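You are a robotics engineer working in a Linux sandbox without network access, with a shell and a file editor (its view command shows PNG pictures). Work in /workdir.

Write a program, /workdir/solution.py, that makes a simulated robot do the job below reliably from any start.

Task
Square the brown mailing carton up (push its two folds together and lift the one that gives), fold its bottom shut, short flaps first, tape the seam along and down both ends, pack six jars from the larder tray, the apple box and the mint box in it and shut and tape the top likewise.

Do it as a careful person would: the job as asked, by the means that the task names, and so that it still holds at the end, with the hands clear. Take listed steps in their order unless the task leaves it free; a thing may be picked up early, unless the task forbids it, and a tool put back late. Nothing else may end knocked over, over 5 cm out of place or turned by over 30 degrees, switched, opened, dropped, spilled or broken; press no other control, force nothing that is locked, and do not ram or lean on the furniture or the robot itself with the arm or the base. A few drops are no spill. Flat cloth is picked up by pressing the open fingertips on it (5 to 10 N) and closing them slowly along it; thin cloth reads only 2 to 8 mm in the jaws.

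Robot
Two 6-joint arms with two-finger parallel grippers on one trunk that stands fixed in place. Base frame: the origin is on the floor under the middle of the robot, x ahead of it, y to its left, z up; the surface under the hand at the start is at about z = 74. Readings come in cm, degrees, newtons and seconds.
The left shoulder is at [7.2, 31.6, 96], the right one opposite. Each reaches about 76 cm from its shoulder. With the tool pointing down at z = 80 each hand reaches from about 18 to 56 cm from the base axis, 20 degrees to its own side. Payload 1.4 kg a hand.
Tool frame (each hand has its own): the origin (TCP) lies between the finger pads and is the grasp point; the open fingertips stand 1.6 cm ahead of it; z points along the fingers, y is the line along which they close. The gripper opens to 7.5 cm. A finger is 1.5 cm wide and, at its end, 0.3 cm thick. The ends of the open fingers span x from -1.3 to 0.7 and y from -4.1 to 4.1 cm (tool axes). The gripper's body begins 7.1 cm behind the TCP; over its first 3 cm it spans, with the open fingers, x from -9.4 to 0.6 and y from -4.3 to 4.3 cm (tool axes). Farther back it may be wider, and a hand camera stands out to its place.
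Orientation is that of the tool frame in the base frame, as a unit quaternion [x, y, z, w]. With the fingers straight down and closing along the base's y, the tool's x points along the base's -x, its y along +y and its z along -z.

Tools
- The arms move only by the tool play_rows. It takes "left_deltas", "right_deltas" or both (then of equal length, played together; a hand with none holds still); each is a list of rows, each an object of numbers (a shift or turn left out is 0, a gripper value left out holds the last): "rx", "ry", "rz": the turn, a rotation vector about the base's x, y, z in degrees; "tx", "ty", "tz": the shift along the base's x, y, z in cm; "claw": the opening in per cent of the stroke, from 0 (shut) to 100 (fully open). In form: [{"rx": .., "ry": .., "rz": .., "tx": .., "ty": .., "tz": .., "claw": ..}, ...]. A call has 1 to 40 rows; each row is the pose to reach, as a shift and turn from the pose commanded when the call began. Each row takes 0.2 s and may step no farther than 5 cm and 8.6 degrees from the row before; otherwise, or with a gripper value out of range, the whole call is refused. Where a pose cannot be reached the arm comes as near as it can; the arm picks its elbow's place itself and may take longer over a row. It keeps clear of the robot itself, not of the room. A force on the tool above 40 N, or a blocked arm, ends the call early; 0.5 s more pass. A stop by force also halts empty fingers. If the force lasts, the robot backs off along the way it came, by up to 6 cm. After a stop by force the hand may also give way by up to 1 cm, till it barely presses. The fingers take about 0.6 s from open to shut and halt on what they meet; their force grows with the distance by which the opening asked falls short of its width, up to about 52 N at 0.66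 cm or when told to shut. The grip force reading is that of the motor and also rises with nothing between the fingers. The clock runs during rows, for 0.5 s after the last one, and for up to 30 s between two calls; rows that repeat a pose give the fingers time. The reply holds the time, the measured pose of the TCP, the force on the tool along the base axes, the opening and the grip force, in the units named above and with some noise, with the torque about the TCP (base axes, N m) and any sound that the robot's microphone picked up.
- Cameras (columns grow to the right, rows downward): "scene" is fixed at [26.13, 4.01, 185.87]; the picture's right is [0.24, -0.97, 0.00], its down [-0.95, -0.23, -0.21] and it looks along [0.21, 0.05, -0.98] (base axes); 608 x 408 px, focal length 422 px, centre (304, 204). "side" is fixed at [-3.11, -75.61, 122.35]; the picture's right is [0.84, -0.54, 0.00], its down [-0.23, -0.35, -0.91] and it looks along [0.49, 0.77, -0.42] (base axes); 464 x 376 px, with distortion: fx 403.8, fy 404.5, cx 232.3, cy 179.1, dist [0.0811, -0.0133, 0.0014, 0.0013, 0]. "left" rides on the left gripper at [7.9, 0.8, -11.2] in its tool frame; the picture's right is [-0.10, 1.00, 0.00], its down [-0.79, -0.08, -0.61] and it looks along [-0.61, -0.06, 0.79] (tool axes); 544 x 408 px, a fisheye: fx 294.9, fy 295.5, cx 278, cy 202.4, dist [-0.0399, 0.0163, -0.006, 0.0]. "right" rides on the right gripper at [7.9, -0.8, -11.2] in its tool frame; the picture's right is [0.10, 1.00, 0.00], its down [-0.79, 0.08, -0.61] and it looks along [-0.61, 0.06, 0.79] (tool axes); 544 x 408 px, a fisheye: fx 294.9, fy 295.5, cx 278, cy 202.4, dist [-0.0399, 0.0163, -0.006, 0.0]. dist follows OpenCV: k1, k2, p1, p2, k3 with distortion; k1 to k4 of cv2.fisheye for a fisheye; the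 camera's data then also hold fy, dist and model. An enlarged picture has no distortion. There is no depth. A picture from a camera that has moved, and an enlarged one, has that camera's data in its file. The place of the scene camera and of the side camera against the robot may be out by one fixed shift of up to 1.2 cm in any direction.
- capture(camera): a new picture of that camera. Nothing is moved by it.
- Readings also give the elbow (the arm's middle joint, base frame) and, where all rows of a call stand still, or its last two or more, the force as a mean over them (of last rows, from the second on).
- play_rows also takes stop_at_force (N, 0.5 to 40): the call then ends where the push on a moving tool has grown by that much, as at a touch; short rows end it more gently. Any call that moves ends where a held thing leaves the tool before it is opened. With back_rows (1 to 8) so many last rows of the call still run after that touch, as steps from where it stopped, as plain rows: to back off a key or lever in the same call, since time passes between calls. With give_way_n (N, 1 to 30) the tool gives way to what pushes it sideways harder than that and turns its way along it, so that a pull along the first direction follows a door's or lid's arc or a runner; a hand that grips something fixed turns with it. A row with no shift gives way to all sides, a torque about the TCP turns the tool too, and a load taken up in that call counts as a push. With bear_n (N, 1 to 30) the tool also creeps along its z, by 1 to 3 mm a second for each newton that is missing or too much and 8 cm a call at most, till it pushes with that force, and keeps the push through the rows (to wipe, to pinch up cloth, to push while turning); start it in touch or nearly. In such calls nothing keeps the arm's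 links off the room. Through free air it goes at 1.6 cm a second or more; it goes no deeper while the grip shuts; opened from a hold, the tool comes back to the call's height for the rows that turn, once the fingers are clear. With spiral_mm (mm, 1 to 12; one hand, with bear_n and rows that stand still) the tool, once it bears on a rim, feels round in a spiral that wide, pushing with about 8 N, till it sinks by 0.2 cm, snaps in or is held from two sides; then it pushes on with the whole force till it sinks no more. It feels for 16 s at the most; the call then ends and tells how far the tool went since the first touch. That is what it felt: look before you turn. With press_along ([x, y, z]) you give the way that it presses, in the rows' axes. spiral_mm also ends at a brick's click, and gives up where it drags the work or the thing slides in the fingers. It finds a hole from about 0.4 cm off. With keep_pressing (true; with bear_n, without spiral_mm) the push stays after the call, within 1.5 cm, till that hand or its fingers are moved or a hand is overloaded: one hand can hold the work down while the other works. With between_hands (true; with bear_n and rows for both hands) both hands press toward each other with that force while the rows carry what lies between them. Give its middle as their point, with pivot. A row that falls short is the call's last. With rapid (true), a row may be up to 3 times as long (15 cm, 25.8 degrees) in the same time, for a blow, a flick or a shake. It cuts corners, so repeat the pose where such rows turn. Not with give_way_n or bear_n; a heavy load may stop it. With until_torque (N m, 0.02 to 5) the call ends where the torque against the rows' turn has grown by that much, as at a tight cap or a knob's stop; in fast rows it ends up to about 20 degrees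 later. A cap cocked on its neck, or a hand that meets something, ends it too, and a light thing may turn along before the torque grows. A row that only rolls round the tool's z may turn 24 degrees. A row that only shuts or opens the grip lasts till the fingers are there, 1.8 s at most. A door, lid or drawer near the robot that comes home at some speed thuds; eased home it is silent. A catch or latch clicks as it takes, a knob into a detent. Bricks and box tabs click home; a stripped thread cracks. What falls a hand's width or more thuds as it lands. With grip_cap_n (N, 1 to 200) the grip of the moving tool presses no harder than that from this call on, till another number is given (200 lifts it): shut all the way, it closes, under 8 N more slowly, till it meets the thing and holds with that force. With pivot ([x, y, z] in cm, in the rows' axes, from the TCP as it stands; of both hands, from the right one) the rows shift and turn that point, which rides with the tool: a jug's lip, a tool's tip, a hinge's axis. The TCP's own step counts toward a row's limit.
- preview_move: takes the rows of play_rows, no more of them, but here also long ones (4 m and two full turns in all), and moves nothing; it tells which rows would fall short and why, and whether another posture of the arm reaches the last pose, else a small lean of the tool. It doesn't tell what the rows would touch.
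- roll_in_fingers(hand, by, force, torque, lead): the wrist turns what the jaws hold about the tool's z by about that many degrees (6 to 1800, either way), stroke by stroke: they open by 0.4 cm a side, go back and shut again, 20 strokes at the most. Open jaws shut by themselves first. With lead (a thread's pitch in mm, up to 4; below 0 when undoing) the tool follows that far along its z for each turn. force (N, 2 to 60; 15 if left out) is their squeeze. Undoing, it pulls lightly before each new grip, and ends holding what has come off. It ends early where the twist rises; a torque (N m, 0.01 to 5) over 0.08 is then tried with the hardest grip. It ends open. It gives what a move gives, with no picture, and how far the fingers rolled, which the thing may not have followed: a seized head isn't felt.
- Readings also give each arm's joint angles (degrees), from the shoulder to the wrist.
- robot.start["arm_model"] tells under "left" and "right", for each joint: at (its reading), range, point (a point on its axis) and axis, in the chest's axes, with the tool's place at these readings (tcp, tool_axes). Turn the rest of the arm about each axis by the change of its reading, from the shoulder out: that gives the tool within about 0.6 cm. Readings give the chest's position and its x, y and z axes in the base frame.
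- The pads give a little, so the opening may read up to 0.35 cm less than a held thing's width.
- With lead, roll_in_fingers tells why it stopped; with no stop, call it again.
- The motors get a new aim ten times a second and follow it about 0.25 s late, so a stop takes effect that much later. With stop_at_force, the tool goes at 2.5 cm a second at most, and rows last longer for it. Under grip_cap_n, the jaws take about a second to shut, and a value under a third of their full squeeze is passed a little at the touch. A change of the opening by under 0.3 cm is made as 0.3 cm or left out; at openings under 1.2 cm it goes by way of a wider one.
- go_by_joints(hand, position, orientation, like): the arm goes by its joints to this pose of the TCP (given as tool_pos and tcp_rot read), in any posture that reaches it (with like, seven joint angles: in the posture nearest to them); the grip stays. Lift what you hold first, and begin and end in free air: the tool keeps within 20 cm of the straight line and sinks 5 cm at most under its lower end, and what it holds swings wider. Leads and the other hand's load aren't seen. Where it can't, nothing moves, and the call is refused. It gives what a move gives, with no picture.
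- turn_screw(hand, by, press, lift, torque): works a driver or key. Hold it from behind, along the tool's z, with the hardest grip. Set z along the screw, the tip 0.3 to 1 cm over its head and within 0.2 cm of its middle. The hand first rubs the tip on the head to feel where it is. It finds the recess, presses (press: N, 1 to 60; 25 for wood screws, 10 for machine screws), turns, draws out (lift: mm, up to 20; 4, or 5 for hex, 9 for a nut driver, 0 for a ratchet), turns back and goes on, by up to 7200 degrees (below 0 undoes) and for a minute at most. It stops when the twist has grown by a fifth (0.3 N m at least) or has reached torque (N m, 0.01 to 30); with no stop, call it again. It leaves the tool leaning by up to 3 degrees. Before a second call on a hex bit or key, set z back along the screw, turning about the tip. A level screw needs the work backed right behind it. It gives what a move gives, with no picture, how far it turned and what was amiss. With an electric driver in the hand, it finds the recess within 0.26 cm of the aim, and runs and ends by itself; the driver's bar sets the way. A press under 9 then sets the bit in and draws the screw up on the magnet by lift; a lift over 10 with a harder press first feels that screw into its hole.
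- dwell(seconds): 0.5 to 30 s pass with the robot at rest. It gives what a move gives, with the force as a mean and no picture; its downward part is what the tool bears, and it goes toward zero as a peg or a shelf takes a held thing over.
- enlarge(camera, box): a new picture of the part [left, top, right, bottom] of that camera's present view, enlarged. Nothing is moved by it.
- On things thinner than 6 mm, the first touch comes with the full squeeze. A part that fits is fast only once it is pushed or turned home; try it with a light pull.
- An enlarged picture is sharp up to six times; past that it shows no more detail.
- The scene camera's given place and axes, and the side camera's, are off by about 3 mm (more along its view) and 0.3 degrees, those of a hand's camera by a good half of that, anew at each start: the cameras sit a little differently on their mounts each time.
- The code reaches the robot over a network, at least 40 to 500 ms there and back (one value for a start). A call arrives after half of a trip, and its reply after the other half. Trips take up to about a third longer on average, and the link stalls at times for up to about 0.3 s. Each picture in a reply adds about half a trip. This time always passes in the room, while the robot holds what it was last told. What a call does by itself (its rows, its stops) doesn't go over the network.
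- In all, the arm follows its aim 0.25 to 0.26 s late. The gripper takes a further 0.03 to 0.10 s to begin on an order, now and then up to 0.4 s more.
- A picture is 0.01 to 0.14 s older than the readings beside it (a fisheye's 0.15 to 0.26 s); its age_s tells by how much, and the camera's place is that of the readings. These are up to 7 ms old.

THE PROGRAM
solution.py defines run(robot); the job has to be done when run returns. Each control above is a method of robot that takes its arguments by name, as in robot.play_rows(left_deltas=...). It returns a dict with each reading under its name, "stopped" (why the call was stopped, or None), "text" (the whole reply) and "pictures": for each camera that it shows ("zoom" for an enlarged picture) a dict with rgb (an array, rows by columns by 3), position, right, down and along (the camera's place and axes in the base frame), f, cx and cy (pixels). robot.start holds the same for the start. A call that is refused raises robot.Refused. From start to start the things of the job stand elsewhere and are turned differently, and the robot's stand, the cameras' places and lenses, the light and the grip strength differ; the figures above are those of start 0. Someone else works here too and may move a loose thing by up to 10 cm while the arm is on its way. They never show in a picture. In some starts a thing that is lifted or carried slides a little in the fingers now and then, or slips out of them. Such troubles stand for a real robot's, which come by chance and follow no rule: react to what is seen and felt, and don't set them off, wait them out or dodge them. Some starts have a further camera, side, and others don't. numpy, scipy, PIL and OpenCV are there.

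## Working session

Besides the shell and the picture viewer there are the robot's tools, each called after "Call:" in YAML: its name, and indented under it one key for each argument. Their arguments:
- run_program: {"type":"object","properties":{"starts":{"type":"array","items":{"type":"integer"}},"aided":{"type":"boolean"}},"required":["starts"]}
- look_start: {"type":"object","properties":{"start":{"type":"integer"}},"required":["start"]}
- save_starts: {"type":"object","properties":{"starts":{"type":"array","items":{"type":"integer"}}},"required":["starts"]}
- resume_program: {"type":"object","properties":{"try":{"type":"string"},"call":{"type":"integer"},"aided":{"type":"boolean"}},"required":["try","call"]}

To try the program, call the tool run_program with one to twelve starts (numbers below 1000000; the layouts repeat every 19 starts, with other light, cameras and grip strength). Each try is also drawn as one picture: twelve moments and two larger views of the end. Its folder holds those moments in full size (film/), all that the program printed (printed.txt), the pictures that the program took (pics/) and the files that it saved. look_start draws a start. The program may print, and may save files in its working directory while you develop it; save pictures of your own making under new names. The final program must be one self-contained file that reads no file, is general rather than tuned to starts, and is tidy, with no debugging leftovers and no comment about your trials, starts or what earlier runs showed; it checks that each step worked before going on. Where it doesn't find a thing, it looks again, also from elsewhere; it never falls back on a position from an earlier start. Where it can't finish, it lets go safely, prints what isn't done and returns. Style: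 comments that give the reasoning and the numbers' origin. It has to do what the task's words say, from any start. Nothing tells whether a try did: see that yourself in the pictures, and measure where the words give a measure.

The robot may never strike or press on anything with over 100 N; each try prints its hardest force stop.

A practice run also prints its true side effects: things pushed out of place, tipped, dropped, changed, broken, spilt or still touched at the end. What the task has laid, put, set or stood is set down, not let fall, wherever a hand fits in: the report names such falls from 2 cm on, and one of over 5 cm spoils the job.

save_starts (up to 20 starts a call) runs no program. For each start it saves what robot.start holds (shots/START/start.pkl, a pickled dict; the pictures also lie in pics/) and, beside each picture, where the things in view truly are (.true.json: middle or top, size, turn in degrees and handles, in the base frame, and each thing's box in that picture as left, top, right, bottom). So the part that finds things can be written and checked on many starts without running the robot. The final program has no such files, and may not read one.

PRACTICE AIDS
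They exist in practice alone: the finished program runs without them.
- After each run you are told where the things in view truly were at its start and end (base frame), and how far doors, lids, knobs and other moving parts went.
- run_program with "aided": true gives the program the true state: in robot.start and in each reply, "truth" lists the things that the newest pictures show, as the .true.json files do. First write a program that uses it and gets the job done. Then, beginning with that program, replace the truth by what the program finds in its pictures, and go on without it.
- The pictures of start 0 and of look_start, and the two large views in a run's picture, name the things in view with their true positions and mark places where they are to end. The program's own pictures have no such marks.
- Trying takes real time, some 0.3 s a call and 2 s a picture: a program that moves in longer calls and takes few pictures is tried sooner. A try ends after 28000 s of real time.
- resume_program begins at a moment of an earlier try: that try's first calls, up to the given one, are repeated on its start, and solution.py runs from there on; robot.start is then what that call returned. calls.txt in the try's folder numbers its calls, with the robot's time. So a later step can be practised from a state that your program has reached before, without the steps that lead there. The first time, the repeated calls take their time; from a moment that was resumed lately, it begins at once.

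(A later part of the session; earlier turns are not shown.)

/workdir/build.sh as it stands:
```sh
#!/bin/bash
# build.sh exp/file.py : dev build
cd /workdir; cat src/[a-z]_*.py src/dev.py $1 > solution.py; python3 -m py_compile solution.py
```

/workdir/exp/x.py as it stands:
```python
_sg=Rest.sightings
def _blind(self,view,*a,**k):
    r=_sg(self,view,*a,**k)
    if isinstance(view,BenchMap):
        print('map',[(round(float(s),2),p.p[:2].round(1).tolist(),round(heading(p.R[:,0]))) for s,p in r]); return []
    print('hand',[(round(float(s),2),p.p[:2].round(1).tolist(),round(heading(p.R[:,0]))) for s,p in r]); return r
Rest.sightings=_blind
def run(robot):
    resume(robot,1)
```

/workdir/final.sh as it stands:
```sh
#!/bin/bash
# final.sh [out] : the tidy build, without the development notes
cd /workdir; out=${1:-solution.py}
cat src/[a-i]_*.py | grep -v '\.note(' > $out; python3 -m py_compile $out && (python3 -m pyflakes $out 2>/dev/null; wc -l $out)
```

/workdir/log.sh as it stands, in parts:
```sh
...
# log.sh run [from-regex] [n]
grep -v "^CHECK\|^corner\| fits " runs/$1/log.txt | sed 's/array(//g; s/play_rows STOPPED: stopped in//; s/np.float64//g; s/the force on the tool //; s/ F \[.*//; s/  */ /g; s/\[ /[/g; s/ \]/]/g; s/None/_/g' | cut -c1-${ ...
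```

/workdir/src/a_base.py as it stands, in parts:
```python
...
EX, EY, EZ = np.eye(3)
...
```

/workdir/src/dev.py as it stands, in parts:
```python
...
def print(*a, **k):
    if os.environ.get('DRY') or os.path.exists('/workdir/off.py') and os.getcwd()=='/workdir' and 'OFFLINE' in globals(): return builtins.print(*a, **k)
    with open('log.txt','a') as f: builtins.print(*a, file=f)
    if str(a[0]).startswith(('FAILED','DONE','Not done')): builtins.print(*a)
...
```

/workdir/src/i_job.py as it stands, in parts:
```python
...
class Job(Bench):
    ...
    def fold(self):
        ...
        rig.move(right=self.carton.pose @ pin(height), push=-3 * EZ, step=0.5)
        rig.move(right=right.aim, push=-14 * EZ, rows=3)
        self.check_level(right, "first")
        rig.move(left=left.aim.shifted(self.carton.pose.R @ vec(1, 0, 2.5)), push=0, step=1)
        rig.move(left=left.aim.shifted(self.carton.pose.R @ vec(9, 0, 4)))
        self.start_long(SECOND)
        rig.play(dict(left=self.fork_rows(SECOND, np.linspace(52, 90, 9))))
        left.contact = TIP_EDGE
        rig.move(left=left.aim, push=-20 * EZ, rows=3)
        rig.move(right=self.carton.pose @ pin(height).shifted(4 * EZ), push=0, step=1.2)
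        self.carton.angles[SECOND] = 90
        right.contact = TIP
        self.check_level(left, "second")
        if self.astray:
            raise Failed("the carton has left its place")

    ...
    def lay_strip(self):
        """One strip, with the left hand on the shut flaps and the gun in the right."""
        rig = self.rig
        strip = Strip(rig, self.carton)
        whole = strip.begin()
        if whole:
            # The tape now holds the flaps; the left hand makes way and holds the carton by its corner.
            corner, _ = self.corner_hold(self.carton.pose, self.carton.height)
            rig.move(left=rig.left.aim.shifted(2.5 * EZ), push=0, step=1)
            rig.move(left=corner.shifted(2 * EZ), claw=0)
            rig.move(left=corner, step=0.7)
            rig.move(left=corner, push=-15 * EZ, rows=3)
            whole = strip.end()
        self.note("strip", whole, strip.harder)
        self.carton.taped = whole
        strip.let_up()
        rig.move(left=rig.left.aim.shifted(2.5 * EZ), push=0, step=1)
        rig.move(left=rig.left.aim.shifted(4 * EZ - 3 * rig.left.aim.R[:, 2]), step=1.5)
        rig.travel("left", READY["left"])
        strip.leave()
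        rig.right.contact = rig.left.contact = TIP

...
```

```bash
cd /workdir && awk '{printf "%s:%s:%s ", $1, $2-p, substr($4,1,3); p=$2}' runs/094_start251/calls.txt | tr ' ' '\n' | sed -n 150,385p | tr '\n' ' '; echo; echo; sed -n '/===== 6/,/===== 7/p' runs/095_start251/log.txt | sed 's/  */ /g; s/array(//g; s/np.float64//g' | cut -c1-140
```

```text
150:1.9:pla 151:2.6:pla 152:1.8:pla 153:1.7:pla 154:6.4:pla 155:0.4:enl 156:1.5:cap 157:2.8:pla 158:2.3:pla 159:1.8:pla 160:3.3:pla 161:1.9:pla 162:3:pla 163:2.1:pla 164:2.2:pla 165:1.6:pla 166:1.5:pla 167:3:pla 168:2.9:pla 169:3.5:pla 170:1.4:pla 171:1.7:pla 172:1.7:pla 173:3:pla 174:1.6:pla 175:2:pla 176:3.8:pla 177:4.5:pla 178:7.1:pla 179:3.5:pla 180:1.7:pla 181:1.8:pla 182:1.3:pla 183:1.3:pla 184:0.6:enl 185:7.3:pla 186:0.4:enl 187:5.5:pla 188:3.2:pla 189:0.4:enl 190:3.8:pla 191:1.4:pla 192:1.1:pla 193:1.4:pla 194:2.5:pla 195:1.4:pla 196:1.7:pla 197:0.4:enl 198:5.9:pla 199:2.4:pla 200:0.4:enl 201:4.6:pla 202:1.6:pla 203:4.6:pla 204:0.4:cap 205:1.9:pla 206:2.5:pla 207:2.1:pla 208:1.7:pla 209:5.9:pla 210:0.4:enl 211:1.5:cap 212:6.1:pla 213:3.5:pla 214:1.8:pla 215:1.8:pla 216:1.5:pla 217:1.3:pla 218:1.4:pla 219:0.5:cap 220:1.9:pla 221:2.5:pla 222:2:pla 223:1.7:pla 224:5.9:pla 225:0.4:enl 226:1.3:cap 227:2.7:pla 228:2.5:pla 229:1.9:pla 230:3.3:pla 231:2:pla 232:2.9:pla 233:2.2:pla 234:1.9:pla 235:1.7:pla 236:1.5:pla 237:3:pla 238:2.7:pla 239:3.6:pla 240:1.4:pla 241:1.7:pla 242:1.8:pla 243:3:pla 244:1.5:pla 245:2:pla 246:3.8:pla 247:4.6:pla 248:7.1:pla 249:3.5:pla 250:1.7:pla 251:1.8:pla 252:1.4:pla 253:1.3:pla 254:0.5:enl 255:7.5:pla 256:0.5:enl 257:5.2:pla 258:3.3:pla 259:0.6:enl 260:3.7:pla 261:1.3:pla 262:1.2:pla 263:1.3:pla 264:2:pla 265:1.5:pla 266:1.6:pla 267:0.4:enl 268:5.6:pla 269:2.4:pla 270:0.5:enl 271:4.6:pla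 272:1.6:pla 273:4.7:pla 274:0.4:cap 275:1.8:pla 276:2.6:pla 277:1.9:pla 278:1.7:pla 279:6:pla 280:0.4:enl 281:1.4:cap 282:2.7:pla 283:2.4:pla 284:1.7:pla 285:3.3:pla 286:2:pla 287:2.9:pla 288:2.2:pla 289:1.9:pla 290:1.6:pla 291:1.5:pla 292:2.9:pla 293:2.9:pla 294:3.5:pla 295:1.8:pla 296:1.7:pla 297:3.1:pla 298:1.6:pla 299:2:pla 300:3.8:pla 301:4.5:pla 302:7.2:pla 303:3.4:pla 304:1.7:pla 305:1.8:pla 306:1.4:pla 307:1.5:pla 308:0.4:enl 309:7.2:pla 310:0.5:enl 311:5.2:pla 312:3.2:pla 313:0.5:enl 314:3.8:pla 315:1.4:pla 316:1.2:pla 317:1.3:pla 318:2.4:pla 319:1.3:pla 320:1.7:pla 321:0.4:enl 322:5.7:pla 323:2.5:pla 324:0.4:enl 325:4.6:pla 326:1.6:pla 327:4.7:pla 328:0.4:cap 329:1.8:pla 330:2.6:pla 331:1.7:pla 332:1.7:pla 333:5.9:pla 334:0.5:enl 335:1.4:cap 336:2.6:pla 337:2.4:pla 338:1.7:pla 339:3.4:pla 340:1.9:pla 341:3:pla 342:2.1:pla 343:1.9:pla 344:1.6:pla 345:1.6:pla 346:2.9:pla 347:2.8:pla 348:3.6:pla 349:1.6:pla 350:1.9:pla 351:1.5:pla 352:1.8:pla 353:2.5:pla 354:1.6:pla 355:2:pla 356:3.8:pla 357:4.8:pla 358:7:pla 359:3.4:pla 360:1.8:pla 361:2.6:pla 362:1.3:pla 363:1.4:pla 364:0.5:enl 365:6.3:pla 366:6.5:pla 367:0.5:enl 368:3.2:pla 369:1.4:pla 370:1.2:pla 371:1.4:pla 372:2.9:pla 373:1.2:pla 374:1.4:pla 375:0.4:enl 376:4.8:pla 377:1.5:pla 378:0.5:enl 379:3.2:pla 380:1.6:pla 381:1.4:pla 382:1.3:pla 383:2.1:pla 384:1.2:pla 385:1.4:pla 

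===== 6 tape the bottom call 151 t 341
[153] 348s fits tape gun [(0.78, [37.9, -46.4, 76.9])]
[153] 348s search tape gun fisheye moved [-0.2 -0.1] up [0. 0. 1.] 
[159] 362s C S at (41.3 -7.2 131) moved [-0.2 0.7 0. ] 1 s 25/0.21 A [90, 90, 90, 90] sk 0 
[160] 362s hub [ 0.19 -0.04 -0.45] 0.47
[161] 366s roller (-13.55, -4.5) [-0.04 0.34 -0.46]
[162] 368s roller (-13.55, -4.5) [-0.08 0.09 -0.13]
 [163] | heard: rip
[163] 370s roller (-12.55, -3.2) [-0.57 -0.15 -0.16]
 [164] | heard: rip
[164] 372s roller (-12.55, -0.9) [-0.73 -0.18 -0.11]
[165] 375s roller (-10.2, 1.7) [-0.04 0.06 -0.4 ]
 [166] | heard: rip
[166] 377s roller (-10.2, 1.2) [-0.22 -0.35 0.08]
 [167] | heard: rip
[167] 380s roller (-3, 1.2) [ 0.38 -0.33 -0.04]
 [172] | heard: rip, rip
[172] 390s roller (4, 1.2) [-0.11 -0.25 0.02]
 [173] | heard: rip, rip
[173] 393s roller (10.1, 1.2) [ 0.33 -0.32 0.14]
[174] 397s roller (13.1, -1.3) [-0.25 0.01 -0.2 ]
 [175] | heard: rip
[175] 398s roller (12.55, -1.3) [ 0.57 -0.55 -0.21]
 [176] | heard: rip
[176] 400s roller (12.55, -3.4) [ 0.44 -0.65 0.01]
[177] 402s roller (12.55, -4.5) [ 0.45 -0.51 -0.34]
[178] 404s roller (12.55, -4.5) [ 0.45 -0.31 -0.33]
 [179] | heard: snap
[179] 405s roller (12.55, -4.5) [ 0.19 -0.19 -0.42]
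[179] 405s strip True 1.0
[180] 408s roller (16.0, -4.5) [-0.18 0.13 -0.35]
[184] 420s roller (-6, 8) [ 0.13 -0.28 -0.8 ]
[191] 437s C ST at (41.6 -7.2 134) moved [-0.2 -0.3 0. ] 3 s 30/0.21 A [90, 90, 90, 90] sk 0 
CHECKPOINT 6 call 192 time 441.3
===== 7 turn the carton over call 192 t 441
```

```bash
cd /workdir && cat > solution.py <<'E'
def run(robot):
    print([l for l in robot.start["text"].split("\n") if l.startswith(("heard", "right_tool", "right_ft", "right_finger", "stop"))])
E
```

```text
(no output)
```

Call:
resume_program:
  try: "094_start251"
  call: 172

```text
start 251: the program ran to its end; ended at 400 s after 0 calls; force stops 0; side effects: pc carton back bottom is still touched; pc gun is still touched; picture: runs/096_start251/film.png
truly, at the start (base frame, cm): brown mailing carton middle [46.8, -1.4, 74.2], turned -110.0 degrees; jar middle [54.5, 17.3, 77.7], turned -99.0 degrees; brown mailing carton inside top [42.8, 0.0, 81.8], turned -110.0 degrees; jar middle [54.5, 25.7, 77.7], turned -81.0 degrees; jar middle [62.4, 17.3, 77.7], turned -81.0 degrees; jar middle [62.4, 25.7, 77.7], turned -90.0 degrees; jar middle [46.6, 25.7, 77.7], turned -99.0 degrees; jar middle [46.6, 17.3, 77.7], turned -90.0 degrees; apple box middle [48.8, -52.2, 77.6], turned -100.0 degrees; mint box middle [63.3, -55.7, 77.6], turned -74.0 degrees; brown mailing carton back bottom flap middle [33.6, -12.6, 75.1], turned to 0.0 degrees (shut 90.0, open 0.0); brown mailing carton right bottom flap middle [32.7, -16.0, 74.4], turned to -0.0 degrees (shut 90.0, open 0.0); brown mailing carton back wall middle [41.7, -15.5, 75.1], turned to 178.0 degrees (shut 90.0, open 0.0); brown mailing carton right wall middle [40.5, -18.9, 74.4],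 turned to 2.0 degrees (shut 90.0, open 0.0); brown mailing carton front bottom flap middle [38.7, 1.5, 74.2], turned to 0.0 degrees (shut 90.0, open 0.0); brown mailing carton back top flap middle [49.8, -18.5, 75.1], turned to 0.0 degrees (shut 90.0, open 0.0)
truly, at the end (base frame, cm): brown mailing carton middle [41.6, -12.0, 86.4], turned -27.0 degrees; jar middle [54.5, 17.3, 77.7], turned -99.0 degrees; brown mailing carton inside top [45.1, -5.1, 90.6], turned -27.0 degrees; jar middle [54.5, 25.7, 77.7], turned -81.0 degrees; jar middle [62.4, 17.3, 77.7], turned -81.0 degrees; jar middle [62.4, 25.7, 77.7], turned -90.0 degrees; jar middle [46.6, 25.7, 77.7], turned -99.0 degrees; jar middle [46.6, 17.3, 77.7], turned -90.0 degrees; apple box middle [48.8, -52.2, 77.6], turned -100.0 degrees; mint box middle [63.3, -55.7, 77.6], turned -74.0 degrees; red tape gun middle [27.3, 6.3, 100.6], turned -51.0 degrees; brown mailing carton left bottom flap middle [38.7, -2.0, 90.8], turned to 90.0 degrees (shut 90.0, open 0.0); brown mailing carton left wall middle [35.4, -0.2, 86.4], turned to 88.0 degrees (shut 90.0, open 0.0); brown mailing carton back bottom flap middle [47.3, -1.9, 91.2], turned to 90.3 degrees (shut 90.0, open 0.0); brown mailing carton back wall middle [49.1, 1.5, 86.4], turned to 92.0 degrees (shut 90.0, open 0.0); brown mailing carton front bottom flap middle [43.4, -8.6, 91.2], turned to 90.3 degrees (shut 90.0, open 0.0)
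truly, parts that move: brown mailing carton back bottom flap turns from 90 (shut) to 0 (open) degrees: 0 at the start, -11.5 to 90.3 on the way, 90.3 at the end; brown mailing carton right bottom flap turns from 90 (shut) to 0 (open) degrees: -0 at the start, -0 to 107 on the way, 90 at the end; brown mailing carton back wall turns from 90 (shut) to 0 (open) degrees: 178 at the start, 45 to 178 on the way, 92 at the end; brown mailing carton right wall turns from 90 (shut) to 0 (open) degrees: 2 at the start, 2 to 135 on the way, 88.1 at the end; brown mailing carton front bottom flap turns from 90 (shut) to 0 (open) degrees: 0 at the start, 0 to 90.3 on the way, 90.3 at the end; brown mailing carton back top flap turns from 90 (shut) to 0 (open) degrees: 0 at the start, 0 to 0 on the way, 0 at the end; brown mailing carton right top flap turns from 90 (shut) to 0 (open) degrees: -0 at the start, -0 to -0 on the way, 0 at the end; brown mailing carton left bottom flap turns from 90 (shut) to 0 (open) degrees: 0 at the start, 0 to 103.5 on the way, 90 at the end
['right_tool_pos: [26.04, 9.53, 101.18]', 'right_ft_force: [-1.5, 0.3, -3.2]', 'right_finger_gap: 2.17', 'right_finger_force: 58.2']
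```

Call:
resume_program:
  try: "094_start251"
  call: 171

```text
start 251: the program ran to its end; ended at 398 s after 0 calls; force stops 0; side effects: pc carton back bottom is still touched; pc gun is still touched; picture: runs/097_start251/film.png
truly, at the start (base frame, cm): brown mailing carton middle [46.8, -1.4, 74.2], turned -110.0 degrees; jar middle [54.5, 17.3, 77.7], turned -99.0 degrees; brown mailing carton inside top [42.8, 0.0, 81.8], turned -110.0 degrees; jar middle [54.5, 25.7, 77.7], turned -81.0 degrees; jar middle [62.4, 17.3, 77.7], turned -81.0 degrees; jar middle [62.4, 25.7, 77.7], turned -90.0 degrees; jar middle [46.6, 25.7, 77.7], turned -99.0 degrees; jar middle [46.6, 17.3, 77.7], turned -90.0 degrees; apple box middle [48.8, -52.2, 77.6], turned -100.0 degrees; mint box middle [63.3, -55.7, 77.6], turned -74.0 degrees; brown mailing carton back bottom flap middle [33.6, -12.6, 75.1], turned to 0.0 degrees (shut 90.0, open 0.0); brown mailing carton right bottom flap middle [32.7, -16.0, 74.4], turned to -0.0 degrees (shut 90.0, open 0.0); brown mailing carton back wall middle [41.7, -15.5, 75.1], turned to 178.0 degrees (shut 90.0, open 0.0); brown mailing carton right wall middle [40.5, -18.9, 74.4], turned to 2.0 degrees (shut 90.0, open 0.0); brown mailing carton front bottom flap middle [38.7, 1.5, 74.2], turned to 0.0 degrees (shut 90.0, open 0.0); brown mailing carton back top flap middle [49.8, -18.5, 75.1], turned to 0.0 degrees (shut 90.0, open 0.0)
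truly, at the end (base frame, cm): brown mailing carton middle [41.6, -12.0, 86.4], turned -27.0 degrees; jar middle [54.5, 17.3, 77.7], turned -99.0 degrees; brown mailing carton inside top [45.1, -5.1, 90.6], turned -27.0 degrees; jar middle [54.5, 25.7, 77.7], turned -81.0 degrees; jar middle [62.4, 17.3, 77.7], turned -81.0 degrees; jar middle [62.4, 25.7, 77.7], turned -90.0 degrees; jar middle [46.6, 25.7, 77.7], turned -99.0 degrees; jar middle [46.6, 17.3, 77.7], turned -90.0 degrees; apple box middle [48.8, -52.2, 77.6], turned -100.0 degrees; mint box middle [63.3, -55.7, 77.6], turned -74.0 degrees; red tape gun middle [27.6, 6.0, 103.6], turned -50.0 degrees; brown mailing carton left bottom flap middle [38.7, -2.0, 90.8], turned to 90.0 degrees (shut 90.0, open 0.0); brown mailing carton left wall middle [35.4, -0.2, 86.4], turned to 88.0 degrees (shut 90.0, open 0.0); brown mailing carton back bottom flap middle [47.3, -1.9, 91.2], turned to 90.3 degrees (shut 90.0, open 0.0); brown mailing carton back wall middle [49.1, 1.5, 86.4], turned to 92.0 degrees (shut 90.0, open 0.0); brown mailing carton front bottom flap middle [43.4, -8.6, 91.2], turned to 90.3 degrees (shut 90.0, open 0.0)
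truly, parts that move: brown mailing carton back bottom flap turns from 90 (shut) to 0 (open) degrees: 0 at the start, -11.5 to 90.3 on the way, 90.3 at the end; brown mailing carton right bottom flap turns from 90 (shut) to 0 (open) degrees: -0 at the start, -0 to 107 on the way, 90 at the end; brown mailing carton back wall turns from 90 (shut) to 0 (open) degrees: 178 at the start, 45 to 178 on the way, 92 at the end; brown mailing carton right wall turns from 90 (shut) to 0 (open) degrees: 2 at the start, 2 to 135 on the way, 88.1 at the end; brown mailing carton front bottom flap turns from 90 (shut) to 0 (open) degrees: 0 at the start, 0 to 90.3 on the way, 90.3 at the end; brown mailing carton back top flap turns from 90 (shut) to 0 (open) degrees: 0 at the start, 0 to 0 on the way, 0 at the end; brown mailing carton right top flap turns from 90 (shut) to 0 (open) degrees: -0 at the start, -0 to -0 on the way, 0 at the end; brown mailing carton left bottom flap turns from 90 (shut) to 0 (open) degrees: 0 at the start, 0 to 103.5 on the way, 90 at the end
['right_tool_pos: [26.37, 9.21, 104.2]', 'right_ft_force: [-2.1, 1.1, -2.9]', 'right_finger_gap: 2.17', 'right_finger_force: 58.2']
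```

```bash
cd /workdir && ./final.sh && cmp solution.py final_0910.py && echo same
```

```text
2768 solution.py
same
```

```bash
cd /workdir && cat > solution.py <<'E'
def run(robot):
    print(repr(robot.start["text"])[:1500])
E
grep -n "ROUND_CORNER" src/*.py | head; sed -n '/^def gun_at/,/^$/p' src/*.py; sed -n '/^def gun_sits_right/,/^$/p' src/*.py
```

```text
src/e_world.py:316:ROUND_CORNER = ((10.3, 1.5, 38), (12.2, 1.5, 44), (13.1, 0.6, 48), (13.1, -1.3, 50))
src/g_strip.py:88:        self.go(*[(*stop, 0, 0) for stop in ROUND_CORNER])
src/i_job.py:66:        guns = [frame @ gun_at(height, *s) for s in ((8, 1.2, 25), *ROUND_CORNER, (12.55, -5, 50), (12.55, -5, 36))]
def gun_at(height, x, z, pitch, y=0.0):
    """The gun in the carton's frame, by its roller's place over the lid; at no pitch it hangs straight down."""
    R = rot(EY, pitch) @ np.column_stack([-EZ, -EX, EY])
    return tip_at(vec(x, y, height + 0.25 + z), R, ROLLER)

def gun_sits_right(view, gun):
    """Whether the dark ring round the held gun's hub shows where it should; half a centimetre there is one at the roller."""
    dark = np.minimum(cv2.morphologyEx(blur(log_colours(view.rgb.max(-1)), 1.0), cv2.MORPH_BLACKHAT, disc(7)), 0.8)
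    circle, shift = ring(vec(5.8, 2.75, 2.17), 3.85, 72, 0)[:, :3], np.zeros(3)
    for half, pitch, soft in ((1.2, 0.15, 4), (0.2, 0.04, 1)):
        shifts = shift + lattice(-half * np.ones(3), half * np.ones(3), pitch)[:, :3]
        scores = pick(blur(dark, soft), view.pixel(gun(circle + shifts[:, None]))).mean(1)
        shift = shifts[scores.argmax()]
    Bench.note(None, "hub", shift, float(scores.max()))
    return scores.max() > 0.28 and np.linalg.norm(shift) < 0.5

def gun_sits_right(view,gun):
    dump('held%03d'%NCALL[0],view,gun=gun); return _fhg(view,gun)
_pack=Job.pack
def _pack2(self,side,names,slot):
    _pack(self,side,names,slot)
    if DRY or not AIDED[0]: return
    P=self.carton.pose; o=[(np.linalg.norm(P.inv()(t['centre']+self.off)[:2]-slot[:2]),P.inv()(t['centre']+self.off),t) for t in Rig.truth if t['name'] in ('jar',*BOXES)]
    if o: d,p,t=min(o,key=lambda e:e[0]); _note(self,'   true place off',p[:2]-slot[:2],'z',p[2],'tilt',t.get('tilt'))
Job.pack=_pack2
def stages(robot,first=0,last=99,run=None,fix=lambda job:0):
    AIDED[0]='truth' in robot.start
    job=begin(robot,run,str(first-1)) if run else begin(robot)
    fix(job); steps=job.steps()
    for k in range(first,min(last+1,len(steps))):
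        print('=====',k,steps[k][0],'call',NCALL[0],'t %.0f'%Rig.time); t0=time.process_time(); STAGE[0]=k
        try: job.persist(steps[k][1])
        except Failed as e:
            print('FAILED',k,steps[k][0],e)
            if not DRY: snap(job.rig,vec(42,-4,82),half=30); job.give_up()
            return job
        if k==0 and not DRY:
            job.off=np.zeros(3)
            if AIDED[0]: job.off=job.flat.p-(tbox(robot.start['truth']+list(LAST.values()))@Pose((0,-7.55,0))).p
            print('corner',job.corner,'off',job.off,{n:(t.pose.p[:2].round(1).tolist(),round(heading(t.pose.R[:,0]))) for n,t in job.things.items() if isinstance(t,Thing)})
        if k==1: print(*['%s (%.1f %.1f %.0f)'%(n,*p.p[:2],heading(p.R[:,0])) for n in ('flat','lane','standing','spot','upright','parking') for p in [getattr(job,n,None)] if p],'cpu %.0f'%(time.process_time()-t0))
        if not DRY: checkpoint(job,str(k))
    print('DONE up to',k); return job
STAGE=[0]
def find_ck(robot):
    """the newest checkpoint that this resumed start comes from"""
    import glob, re
    t=robot.start['time']; out=[]
    for f in glob.glob('/workdir/runs/*/printed.txt')+glob.glob('/workdir/runs/*/log.txt'):
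        for m in re.finditer(r'CHECKPOINT (\d+) call (\d+) time ([\d.]+)',open(f).read()):
            run=f.split('/')[-2]
            if abs(float(m[3])-t)<3:
                A=pickle.load(open('/workdir/runs/%s/ck_%s.pkl'%(run,m[1]),'rb'))[1][2]['rig'][2]['arms']
                out.append((round(abs(float(m[3])-t)+sum(np.linalg.norm(A[s][2]['read'][2]['p']-robot.start[s+'_tool_pos']) for s in SIDES),2),-int(run[:3]),run,int(m[1])))
    print('RESUME',min(out)); return min(out)[2:]
def resume(robot,last=99,fix=lambda job:0):
    try:
        if robot.start['time']<1: return stages(robot,0,last)
        run,k=find_ck(robot); return stages(robot,k+1,last,run,fix)
    except Exception as e:
        if DRY: raise
        import traceback; print(traceback.format_exc()); print('FAILED crash',repr(e))
```

Call:
resume_program:
  try: "094_start251"
  call: 169

```text
start 251: the program ran to its end; ended at 395 s after 0 calls; force stops 0; side effects: pc carton back bottom is still touched; pc gun is still touched; picture: runs/098_start251/film.png
truly, at the start (base frame, cm): brown mailing carton middle [46.8, -1.4, 74.2], turned -110.0 degrees; jar middle [54.5, 17.3, 77.7], turned -99.0 degrees; brown mailing carton inside top [42.8, 0.0, 81.8], turned -110.0 degrees; jar middle [54.5, 25.7, 77.7], turned -81.0 degrees; jar middle [62.4, 17.3, 77.7], turned -81.0 degrees; jar middle [62.4, 25.7, 77.7], turned -90.0 degrees; jar middle [46.6, 25.7, 77.7], turned -99.0 degrees; jar middle [46.6, 17.3, 77.7], turned -90.0 degrees; apple box middle [48.8, -52.2, 77.6], turned -100.0 degrees; mint box middle [63.3, -55.7, 77.6], turned -74.0 degrees; brown mailing carton back bottom flap middle [33.6, -12.6, 75.1], turned to 0.0 degrees (shut 90.0, open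 0.0); brown mailing carton right bottom flap middle [32.7, -16.0, 74.4], turned to -0.0 degrees (shut 90.0, open 0.0); brown mailing carton back wall middle [41.7, -15.5, 75.1], turned to 178.0 degrees (shut 90.0, open 0.0); brown mailing carton right wall middle [40.5, -18.9, 74.4], turned to 2.0 degrees (shut 90.0, open 0.0); brown mailing carton front bottom flap middle [38.7, 1.5, 74.2], turned to 0.0 degrees (shut 90.0, open 0.0); brown mailing carton back top flap middle [49.8, -18.5, 75.1], turned to 0.0 degrees (shut 90.0, open 0.0)
truly, at the end (base frame, cm): brown mailing carton middle [36.1, -11.7, 86.4], turned -45.0 degrees; jar middle [54.5, 17.3, 77.7], turned -99.0 degrees; brown mailing carton inside top [41.6, -6.3, 90.6], turned -45.0 degrees; jar middle [54.5, 25.7, 77.7], turned -81.0 degrees; jar middle [62.4, 17.3, 77.7], turned -81.0 degrees; jar middle [62.4, 25.7, 77.7], turned -90.0 degrees; jar middle [46.6, 25.7, 77.7], turned -99.0 degrees; jar middle [46.6, 17.3, 77.7], turned -90.0 degrees; apple box middle [48.8, -52.2, 77.6], turned -100.0 degrees; mint box middle [63.3, -55.7, 77.6], turned -74.0 degrees; red tape gun middle [26.6, 8.3, 103.3], turned -44.0 degrees; brown mailing carton left bottom flap middle [36.5, -1.3, 90.8], turned to 90.0 degrees (shut 90.0, open 0.0); brown mailing carton left wall middle [33.9, 1.5, 86.4], turned to 88.0 degrees (shut 90.0, open 0.0); brown mailing carton back bottom flap middle [44.7, -3.9, 91.2], turned to 90.3 degrees (shut 90.0, open 0.0); brown mailing carton back wall middle [47.4, -1.2, 86.4], turned to 92.0 degrees (shut 90.0, open 0.0); brown mailing carton front bottom flap middle [38.8, -9.0, 91.2], turned to 90.3 degrees (shut 90.0, open 0.0)
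truly, parts that move: brown mailing carton back bottom flap turns from 90 (shut) to 0 (open) degrees: 0 at the start, -11.5 to 90.3 on the way, 90.3 at the end; brown mailing carton right bottom flap turns from 90 (shut) to 0 (open) degrees: -0 at the start, -0 to 107 on the way, 90 at the end; brown mailing carton back wall turns from 90 (shut) to 0 (open) degrees: 178 at the start, 45 to 178 on the way, 92 at the end; brown mailing carton right wall turns from 90 (shut) to 0 (open) degrees: 2 at the start, 2 to 135 on the way, 88.1 at the end; brown mailing carton front bottom flap turns from 90 (shut) to 0 (open) degrees: 0 at the start, 0 to 90.3 on the way, 90.3 at the end; brown mailing carton back top flap turns from 90 (shut) to 0 (open) degrees: 0 at the start, 0 to 0 on the way, 0 at the end; brown mailing carton right top flap turns from 90 (shut) to 0 (open) degrees: -0 at the start, -0 to -0 on the way, 0 at the end; brown mailing carton left bottom flap turns from 90 (shut) to 0 (open) degrees: 0 at the start, 0 to 103.5 on the way, 90 at the end
"time: 394.7\nleft_tool_pos: [39.32, 6.02, 92.69]\nleft_tcp_rot: [0.4, 0.795, -0.389, 0.238]\nleft_ft_force: [-0.1, -1.5, 16.2]\nleft_moment: [-0.15, -0.04, 0.0]\nleft_finger_gap: 0.0\nleft_finger_force: 33.0\nleft_joint angles: [19.9, 17.1, 0.0, 108.5, 24.3, 42.5, -20.1]\nleft_elbow: [15.2, 26.69, 121.2]\nright_tool_pos: [24.93, 11.37, 104.51]\nright_tcp_rot: [-0.51, 0.495, -0.024, 0.703]\nright_ft_force: [0.3, -0.6, -3.1]\nright_moment: [0.15, 0.22, -0.01]\nright_finger_gap: 2.17\nright_finger_force: 58.2\nright_joint angles: [81.6, 5.5, 0.0, 133.5, -48.3, 127.7, -47.3]\nright_elbow: [6.7, -25.48, 122.31]\nright joints allow a turn about the tool's z of: [160.0, -60.0]\nchest position: [-0.03, -0.02, 96.01]\nchest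 axes: [[1.0, 0.0, 0.0002], [0.0, 1.0, 0.0], [-0.0002, 0.0, 1.0]]"
```

```bash
cd /workdir && ./final.sh && cmp solution.py final_0910.py && echo same
```

```text
2768 solution.py
same
```

```bash
cd /workdir && sed -n '/^def corner_holds/,/^$/p' src/*.py; sed -n 310,335p src/e_world.py; for d in runs/07[3-9]_* runs/08* runs/09*; do [ -f $d/log.txt ] || continue; sed -n '/===== 6/,/===== 7/p' $d/log.txt | sed 's/  */ /g; s/\[ /[/g' | awk -v d=$(basename $d) '/roller \(12.55, -1.3\)/{a=$6} /roller \(12.55, -3.4\)/{b=$6} /roller \(12.55, -4.5\)/{c=$6} /strip (True|False)/{s=$4; f=1} f&&/ C S/{print d, s, a, b, c, $0; f=0; a=b=c=""}' | cut -c1-120; done
```

```text
def corner_holds(height):
    """The left fingers on the lid's near corner. The hand leans far out, so that the forearm passes beside the gun's handle;
    the fingers stay side by side, since the edge of one that lies flat on the lid digs into it."""
    return [tip_at(vec(9.3, -6.3, height + 0.25), rot(level(90 + toward), -lean) @ down(toward + roll), TIP_EDGE)
            for lean, toward, roll in ((55, 140, 30), (60, 140, 15), (64, 130, 15))]

    the fingers stay side by side, since the edge of one that lies flat on the lid digs into it."""
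    return [tip_at(vec(9.3, -6.3, height + 0.25), rot(level(90 + toward), -lean) @ down(toward + roll), TIP_EDGE)
            for lean, toward, roll in ((55, 140, 30), (60, 140, 15), (64, 130, 15))]


# The roller's way round the near corner (x, height over the lid, the gun's pitch), clear of the corner itself.
ROUND_CORNER = ((10.3, 1.5, 38), (12.2, 1.5, 44), (13.1, 0.6, 48), (13.1, -1.3, 50))


def gun_at(height, x, z, pitch, y=0.0):
    """The gun in the carton's frame, by its roller's place over the lid; at no pitch it hangs straight down."""
    R = rot(EY, pitch) @ np.column_stack([-EZ, -EX, EY])
    return tip_at(vec(x, y, height + 0.25 + z), R, ROLLER)


# Where the standing carton's end walls are pinched to lay it down: level with its weight, and 4 cm beside it.
PINCH = vec(0, 4, 10.8)
PINCH_TIPS = dict(left=vec(-0.5, 0, 1.6), right=vec(0.6, 0, 1.6))
PINCH_LYING = PINCH[1] + HALF_WIDE + CARD / 2       # its height when the carton lies
PINCH_CLEAR = 17.5                                  # and when the carton's farthest corner swings 1.5 cm over the bench
BEFORE_PINCH = Pose(-EY)                            # where it stands beforehand, seen from the spot where it is laid down


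def lid_drag(side, height=ON_FLAPS, off_seam=5.5):
    """Shut fingertips on opposite ends of the two long flaps, where they have the most leverage to turn the carton."""
    s = hand_sign(side)
073_start200 True [0.36 [0.42 [0.29 [194] 474s C ST at (42.3 -6.9 134) moved [-0.5 0.1 0. ] 3 s 28/0.24 A [90, 90, 90, 9
073_start201 True [0.65 [0.61 [0.46 [187] 459s C ST at (42.1 -7.0 132) moved [-0.4 0.3 0. ] 0 s 33/0.27 A [90, 90, 90, 9
073_start202 True [0.42 [0.42 [0.18 [194] 383s C ST at (39.9 -8.5 128) moved [-0.5 -0.1 0. ] 2 s 36/0.25 A [90, 90, 90, 
073_start203 True [0.75 [0.76 [0.51 [197] 393s C ST at (43.5 -6.9 132) moved [-0.7 0.4 0. ] 3 s 45/0.29 A [90, 90, 90, 9
073_start204 False    [174] 386s C S at (39.8 -8.9 119) moved [1.1 1.5 0. ] -7 s 21/0.19 A [90, 90, 90, 90] sk -6 
073_start204 False    [210] 473s C S at (39.0 -11.6 117) moved [-1.8 9.8 0. ] -2 s 23/0.20 A [90, 90, 90, 90] sk -6 
073_start205 True [0.78 [0.78 [0.52 [207] 445s C ST at (42.6 -6.9 136) moved [-0.5 -0.2 0. ] 3 s 37/0.25 A [90, 90, 90, 
073_start206 True [0.81 [0.83 [0.55 [181] 387s C ST at (43.3 -6.9 140) moved [-0.8 -1. 0. ] 6 s 45/0.30 A [90, 90, 90, 9
073_start207 True [0.4 [0.35 [0.15 [203] 468s C ST at (43.5 -6.8 139) moved [-0.5 -0.5 0. ] 4 s 31/0.21 A [90, 90, 90, 9
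077_start209 True [0.34 [0.37 [0.12 [182] 428s C ST at (41.9 -6.0 136) moved [-0.5 0.2 0. ] 4 s 30/0.26 A [90, 90, 90, 9
077_start210 True [0.89 [0.84 [0.67 [190] 389s C ST at (43.0 -6.7 136) moved [-0.4 -0.5 0. ] 4 s 34/0.24 A [90, 90, 90, 
077_start211 True [0.32 [0.33 [0.16 [188] 393s C ST at (42.1 -7.6 133) moved [-0.1 0.7 0. ] 0 s 28/0.24 A [90, 90, 90, 9
077_start212 True [0.68 [0.69 [0.52 [203] 441s C ST at (42.2 -7.9 138) moved [-0.4 -0.4 0. ] 4 s 27/0.24 A [90, 90, 90, 
077_start213 True [0.52 [0.43 [0.32 [189] 371s C ST at (41.6 -7.3 133) moved [-0.2 0.3 0. ] 1 s 33/0.22 A [90, 90, 90, 9
077_start215 True [0.22 [0.15 [0.07 [176] 392s C ST at (40.1 -7.6 129) moved [-0.1 0.2 0. ] 1 s 31/0.21 A [90, 90, 90, 9
077_start216 True [1.67 [1.69 [1.28 [184] 449s C ST at (44.2 -5.9 144) moved [-1.4 -1.8 0. ] 13 s 28/0.24 A [90, 90, 90,
077_start217 True [0.66 [0.67 [0.42 [187] 401s C ST at (42.4 -7.7 128) moved [-0.5 0.4 0. ] 1 s 39/0.26 A [90, 90, 90, 9
081_start204 True [1.79 [1.84 [1.53 [206] 440s C ST at (40.6 -6.3 125) moved [-1. -0.8 0. ] 4 s 24/0.25 A [90, 90, 90, 9
081_start208 True [0.62 [0.62 [0.38 [185] 366s C ST at (41.9 -6.4 137) moved [-0.4 0.3 0. ] 3 s 29/0.25 A [90, 90, 90, 9
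081_start214 True [0.72 [0.75 [0.55 [201] 422s C ST at (42.7 -8.2 138) moved [-0.6 -0.2 0. ] 4 s 24/0.22 A [90, 90, 90, 
081_start217 True [0.48 [0.47 [0.21 [191] 402s C ST at (41.5 -7.8 131) moved [-0.3 0.4 0. ] 2 s 39/0.26 A [90, 90, 90, 9
084_start218 True [0.79 [0.69 [0.54 [190] 411s C ST at (46.1 -12.5 135) moved [-0.5 0.2 0. ] 3 s 36/0.23 A [90, 90, 90, 
084_start219 True [0.62 [0.6 [0.44 [194] 477s C ST at (42.4 -6.8 129) moved [-0.2 0. 0. ] 0 s 37/0.28 A [90, 90, 90, 90]
084_start220 True [0.56 [0.58 [0.34 [186] 394s C ST at (42.9 -6.7 130) moved [-0.1 0.2 0. ] 0 s 34/0.23 A [90, 90, 90, 9
084_start221 True [0.36 [0.33 [0.08 [183] 414s C ST at (40.5 -6.2 132) moved [0.1 0.1 0. ] 0 s 27/0.24 A [90, 90, 90, 90
084_start223 True [0.63 [0.61 [0.37 [184] 379s C ST at (41.2 -8.9 131) moved [-0.6 -0.6 0. ] 5 s 29/0.28 A [90, 90, 90, 
084_start224 True [0.78 [0.79 [0.63 [191] 419s C ST at (43.4 -7.2 138) moved [-0.6 -0.7 0. ] 5 s 33/0.22 A [90, 90, 90, 
084_start226 True [0.64 [0.62 [0.46 [190] 382s C ST at (43.8 -8.3 144) moved [-0.4 -0.9 0. ] 6 s 30/0.20 A [90, 90, 90, 
084_start227 True [0.55 [0.54 [0.23 [187] 384s C ST at (41.2 -8.2 129) moved [-0.5 -0.6 0. ] 4 s 32/0.26 A [90, 90, 90, 
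084_start228 True [0.62 [0.69 [0.47 [188] 395s C ST at (42.3 -7.4 139) moved [-0.8 -0.1 0. ] 4 s 31/0.24 A [90, 90, 90, 
085_start222 True [0.09 [0.13 [-0.04 [242] 468s C ST at (42.3 -6.8 137) moved [-0.3 -0.6 0. ] 4 s 33/0.26 A [90, 90, 90,
089_start223 True [0.38 [0.33 [0.04 [367] 701s C ST at (38.3 -7.7 127) moved [-0.1 0.1 0. ] 1 s 28/0.29 A [90, 90, 90, 9
090_start230 True [0.39 [0.42 [0.3 [201] 400s C ST at (42.6 -7.0 132) moved [0. 0.1 0. ] 1 s 36/0.24 A [90, 90, 90, 90] 
090_start231 True [0.54 [0.58 [0.37 [187] 399s C ST at (41.3 -7.1 132) moved [-0.3 -0.5 0. ] 3 s 25/0.17 A [90, 90, 90, 
090_start232 True [0.66 [0.66 [0.35 [202] 401s C ST at (41.7 -7.0 137) moved [-0.1 0.5 0. ] 2 s 33/0.22 A [90, 90, 90, 9
090_start233 True [1.25 [1.28 [0.94 [184] 379s C ST at (42.6 -6.5 139) moved [-0.8 -0.9 0. ] 5 s 32/0.22 A [90, 90, 90, 
090_start234 True [1.82 [1.78 [1.7 [174] 391s C ST at (43.1 -8.1 141) moved [-1.6 -2.1 0. ] 13 s 35/0.28 A [90, 90, 90, 
090_start235 True [1.63 [1.58 [1.25 [191] 450s C ST at (44.7 -7.3 141) moved [-1.2 -1.7 0. ] 11 s 29/0.25 A [90, 90, 90,
090_start236 True [0.46 [0.43 [0.27 [195] 400s C ST at (41.5 -7.3 134) moved [-0.1 0.2 0. ] 2 s 29/0.24 A [90, 90, 90, 9
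090_start237 True [1.84 [1.85 [1.46 [191] 405s C ST at (47.7 -11.7 143) moved [-1.2 -1.8 0. ] 10 s 32/0.21 A [90, 90, 90
090_start238 True [0.94 [1. [0.7 [195] 439s C ST at (44.0 -7.7 138) moved [-0.8 -1.1 0. ] 7 s 35/0.28 A [90, 90, 90, 90]
090_start239 True [0.48 [0.5 [0.29 [187] 398s C ST at (42.1 -7.8 133) moved [-0.3 0.3 0. ] 2 s 38/0.30 A [90, 90, 90, 90
090_start240 True [0.17 [0.09 [-0.06 [195] 417s C ST at (41.1 -7.0 129) moved [-0.1 0.3 0. ] 0 s 25/0.22 A [90, 90, 90, 
090_start241 True [0.55 [0.53 [0.38 [188] 413s C ST at (43.2 -7.1 132) moved [-0.3 -0.3 0. ] 3 s 30/0.26 A [90, 90, 90, 
095_start245 True [0.4 [0.3 [0.22 [204] 388s C ST at (43.6 -8.0 138) moved [-0.4 -0.5 0. ] 5 s 31/0.20 A [90, 90, 90, 90
095_start251 True [0.57 [0.44 [0.19 [191] 437s C ST at (41.6 -7.2 134) moved [-0.2 -0.3 0. ] 3 s 30/0.21 A [90, 90, 90, 
095_start252 True [0.47 [0.41 [0.5 [209] 411s C ST at (41.8 -9.0 138) moved [-0.4 0.4 0. ] 2 s 26/0.22 A [90, 90, 90, 90
095_start253 True [0.98 [1. [0.88 [225] 468s C ST at (41.0 -8.1 130) moved [-0.8 -0.5 0. ] 3 s 27/0.21 A [90, 90, 90, 90
```

```bash
cd /workdir && cp -r src src_bak_1220 && grep -h "CHECKPOINT 5" runs/090_start234/log.txt runs/090_start237/log.txt runs/090_start235/log.txt; python3 - <<'E'
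p='src/i_job.py'; s=open(p).read()
old='''            # The tape now holds the flaps; the left hand makes way and holds the carton by its corner.
'''
new='''            # The tape now holds the flaps; the left hand makes way and holds the carton by its corner. The roller's 6 N
            # on the near end would swing the empty carton round that corner unless it bears about three times as much.
'''
assert old in s and s.count('push=-15 * EZ')==1
s=s.replace(old,new).replace('push=-15 * EZ','push=-20 * EZ')
open(p,'w').write(s)
E
printf 'def run(robot):\n    resume(robot,6)\n' > exp/x.py; ./build.sh exp/x.py
```

```text
CHECKPOINT 5 call 136 time 307.6
CHECKPOINT 5 call 152 time 322.4
CHECKPOINT 5 call 152 time 355.7
```

Call:
resume_program:
  try: "090_start234"
  call: 136

```text
start 234: the program ran to its end; ended at 396 s after 40 calls; force stops 0; side effects: none; picture: runs/099_start234/film.png
truly, at the start (base frame, cm): brown mailing carton middle [42.8, -9.6, 74.2], turned -96.0 degrees; jar middle [49.5, 25.7, 77.7], turned -81.0 degrees; brown mailing carton inside top [38.6, -9.1, 81.9], turned -96.0 degrees; jar middle [49.5, 17.3, 77.7], turned -99.0 degrees; jar middle [57.4, 17.3, 77.7], turned -81.0 degrees; jar middle [41.6, 17.3, 77.7], turned -90.0 degrees; jar middle [41.6, 25.7, 77.7], turned -99.0 degrees; jar middle [57.4, 25.7, 77.7], turned -90.0 degrees; apple box middle [43.9, -52.3, 77.6], turned -83.0 degrees; mint box middle [55.2, -54.7, 77.6], turned -69.0 degrees; brown mailing carton back bottom flap middle [32.6, -23.5, 75.1], turned to 0.0 degrees (shut 90.0, open 0.0); brown mailing carton front bottom flap middle [34.2, -8.6, 74.2], turned to 0.0 degrees (shut 90.0, open 0.0); brown mailing carton left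 bottom flap middle [35.0, -5.2, 74.9], turned to 0.0 degrees (shut 90.0, open 0.0); brown mailing carton right bottom flap middle [32.6, -27.1, 74.4], turned to -0.0 degrees (shut 90.0, open 0.0); brown mailing carton back wall middle [41.1, -24.5, 75.1], turned to 178.0 degrees (shut 90.0, open 0.0); brown mailing carton left wall middle [43.2, -6.1, 74.9], turned to 2.0 degrees (shut 90.0, open 0.0)
truly, at the end (base frame, cm): brown mailing carton middle [34.4, -13.0, 86.4], turned -50.0 degrees; jar middle [49.5, 25.7, 77.7], turned -81.0 degrees; brown mailing carton inside top [40.3, -8.1, 90.6], turned -50.0 degrees; jar middle [49.5, 17.3, 77.7], turned -99.0 degrees; jar middle [57.4, 17.3, 77.7], turned -81.0 degrees; jar middle [41.6, 17.3, 77.7], turned -90.0 degrees; jar middle [41.6, 25.7, 77.7], turned -99.0 degrees; jar middle [57.4, 25.7, 77.7], turned -90.0 degrees; apple box middle [43.9, -52.3, 77.6], turned -83.0 degrees; mint box middle [55.2, -54.7, 77.6], turned -69.0 degrees; red tape gun middle [30.1, -48.7, 76.9], turned 38.0 degrees; brown mailing carton front top flap middle [34.4, -13.0, 77.8], turned to 0.1 degrees (shut 90.0, open 0.0); larder tray middle [49.5, 21.5, 74.7], turned -90.0 degrees; brown mailing carton right wall middle [47.7, -16.7, 86.4], turned to 88.4 degrees (shut 90.0, open 0.0); brown mailing carton right top flap middle [47.7, -16.7, 78.2], turned to 0.0 degrees (shut 90.0, open 0.0); brown mailing carton right bottom flap middle [45.3, -13.7, 90.8], turned to 90.0 degrees (shut 90.0, open 0.0)
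truly, parts that move: brown mailing carton back bottom flap turns from 90 (shut) to 0 (open) degrees: 0 at the start, -11.7 to 90.3 on the way, 90.3 at the end; brown mailing carton front bottom flap turns from 90 (shut) to 0 (open) degrees: 0 at the start, -1.4 to 90.3 on the way, 90.3 at the end; brown mailing carton left bottom flap turns from 90 (shut) to 0 (open) degrees: 0 at the start, 0 to 106.1 on the way, 90 at the end; brown mailing carton right bottom flap turns from 90 (shut) to 0 (open) degrees: -0 at the start, -0 to 109 on the way, 90 at the end; brown mailing carton back wall turns from 90 (shut) to 0 (open) degrees: 178 at the start, 45 to 178 on the way, 91.6 at the end; brown mailing carton left wall turns from 90 (shut) to 0 (open) degrees: 2 at the start, 2 to 103.2 on the way, 88.4 at the end; brown mailing carton right wall turns from 90 (shut) to 0 (open) degrees: 2 at the start, 2 to 135 on the way, 88.4 at the end; brown mailing carton right top flap turns from 90 (shut) to 0 (open) degrees: -0 at the start, -0 to -0 on the way, 0 at the end
DONE up to 6
```

Call:
resume_program:
  try: "090_start237"
  call: 152

```text
start 237: the program ran to its end; ended at 409 s after 40 calls; force stops 0; side effects: none; picture: runs/100_start237/film.png
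truly, at the start (base frame, cm): brown mailing carton middle [52.1, 8.1, 74.2], turned -113.0 degrees; jar middle [59.5, 35.7, 77.7], turned -81.0 degrees; brown mailing carton inside top [48.2, 9.7, 81.8], turned -113.0 degrees; jar middle [67.4, 27.3, 77.7], turned -81.0 degrees; jar middle [67.4, 35.7, 77.7], turned -90.0 degrees; jar middle [51.6, 27.3, 77.7], turned -90.0 degrees; jar middle [51.6, 35.7, 77.7], turned -99.0 degrees; jar middle [59.5, 27.3, 77.7], turned -99.0 degrees; apple box middle [52.4, -44.8, 77.6], turned -84.0 degrees; mint box middle [67.8, -44.9, 77.6], turned -117.0 degrees; brown mailing carton back bottom flap middle [38.3, -2.4, 75.1], turned to 0.0 degrees (shut 90.0, open 0.0); brown mailing carton right bottom flap middle [37.3, -5.8, 74.4], turned to -0.0 degrees (shut 90.0, open 0.0); brown mailing carton back wall middle [46.3, -5.8, 75.1], turned to 178.0 degrees (shut 90.0, open 0.0); brown mailing carton front bottom flap middle [44.1, 11.4, 74.2], turned to 0.0 degrees (shut 90.0, open 0.0); brown mailing carton left bottom flap middle [45.8, 14.5, 74.8], turned to 0.0 degrees (shut 90.0, open 0.0); brown mailing carton back top flap middle [54.2, -9.1, 75.1], turned to 0.0 degrees (shut 90.0, open 0.0)
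truly, at the end (base frame, cm): brown mailing carton middle [38.9, -17.2, 86.4], turned -46.0 degrees; jar middle [59.5, 35.7, 77.7], turned -81.0 degrees; brown mailing carton inside top [44.4, -11.9, 90.6], turned -46.0 degrees; jar middle [67.4, 27.3, 77.7], turned -81.0 degrees; jar middle [67.4, 35.7, 77.7], turned -90.0 degrees; jar middle [51.6, 27.3, 77.7], turned -90.0 degrees; jar middle [51.6, 35.7, 77.7], turned -99.0 degrees; jar middle [59.5, 27.3, 77.7], turned -99.0 degrees; apple box middle [52.4, -44.8, 77.6], turned -84.0 degrees; mint box middle [67.8, -44.9, 77.6], turned -117.0 degrees; red tape gun middle [36.6, -43.6, 76.9], turned 60.0 degrees; brown mailing carton right wall middle [52.4, -20.2, 86.4], turned to 87.4 degrees (shut 90.0, open 0.0); brown mailing carton right bottom flap middle [49.9, -17.3, 90.8], turned to 90.0 degrees (shut 90.0, open 0.0); brown mailing carton front bottom flap middle [41.7, -14.6, 91.2], turned to 90.3 degrees (shut 90.0, open 0.0); brown mailing carton back bottom flap middle [47.7, -9.7, 91.2], turned to 90.3 degrees (shut 90.0, open 0.0); brown mailing carton left bottom flap middle [39.4, -6.9, 90.8], turned to 90.0 degrees (shut 90.0, open 0.0)
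truly, parts that move: brown mailing carton back bottom flap turns from 90 (shut) to 0 (open) degrees: 0 at the start, -10.4 to 90.3 on the way, 90.3 at the end; brown mailing carton right bottom flap turns from 90 (shut) to 0 (open) degrees: -0 at the start, -0 to 108.6 on the way, 90 at the end; brown mailing carton back wall turns from 90 (shut) to 0 (open) degrees: 178 at the start, 45 to 178 on the way, 92.6 at the end; brown mailing carton front bottom flap turns from 90 (shut) to 0 (open) degrees: 0 at the start, -1.4 to 90.3 on the way, 90.3 at the end; brown mailing carton left bottom flap turns from 90 (shut) to 0 (open) degrees: 0 at the start, 0 to 102.5 on the way, 90 at the end; brown mailing carton back top flap turns from 90 (shut) to 0 (open) degrees: 0 at the start, 0 to 0.6 on the way, 0.6 at the end; brown mailing carton left wall turns from 90 (shut) to 0 (open) degrees: 2 at the start, 2 to 135 on the way, 87.4 at the end; brown mailing carton left top flap turns from 90 (shut) to 0 (open) degrees: 0 at the start, 0 to 2.2 on the way, 1.1 at the end
DONE up to 6
```

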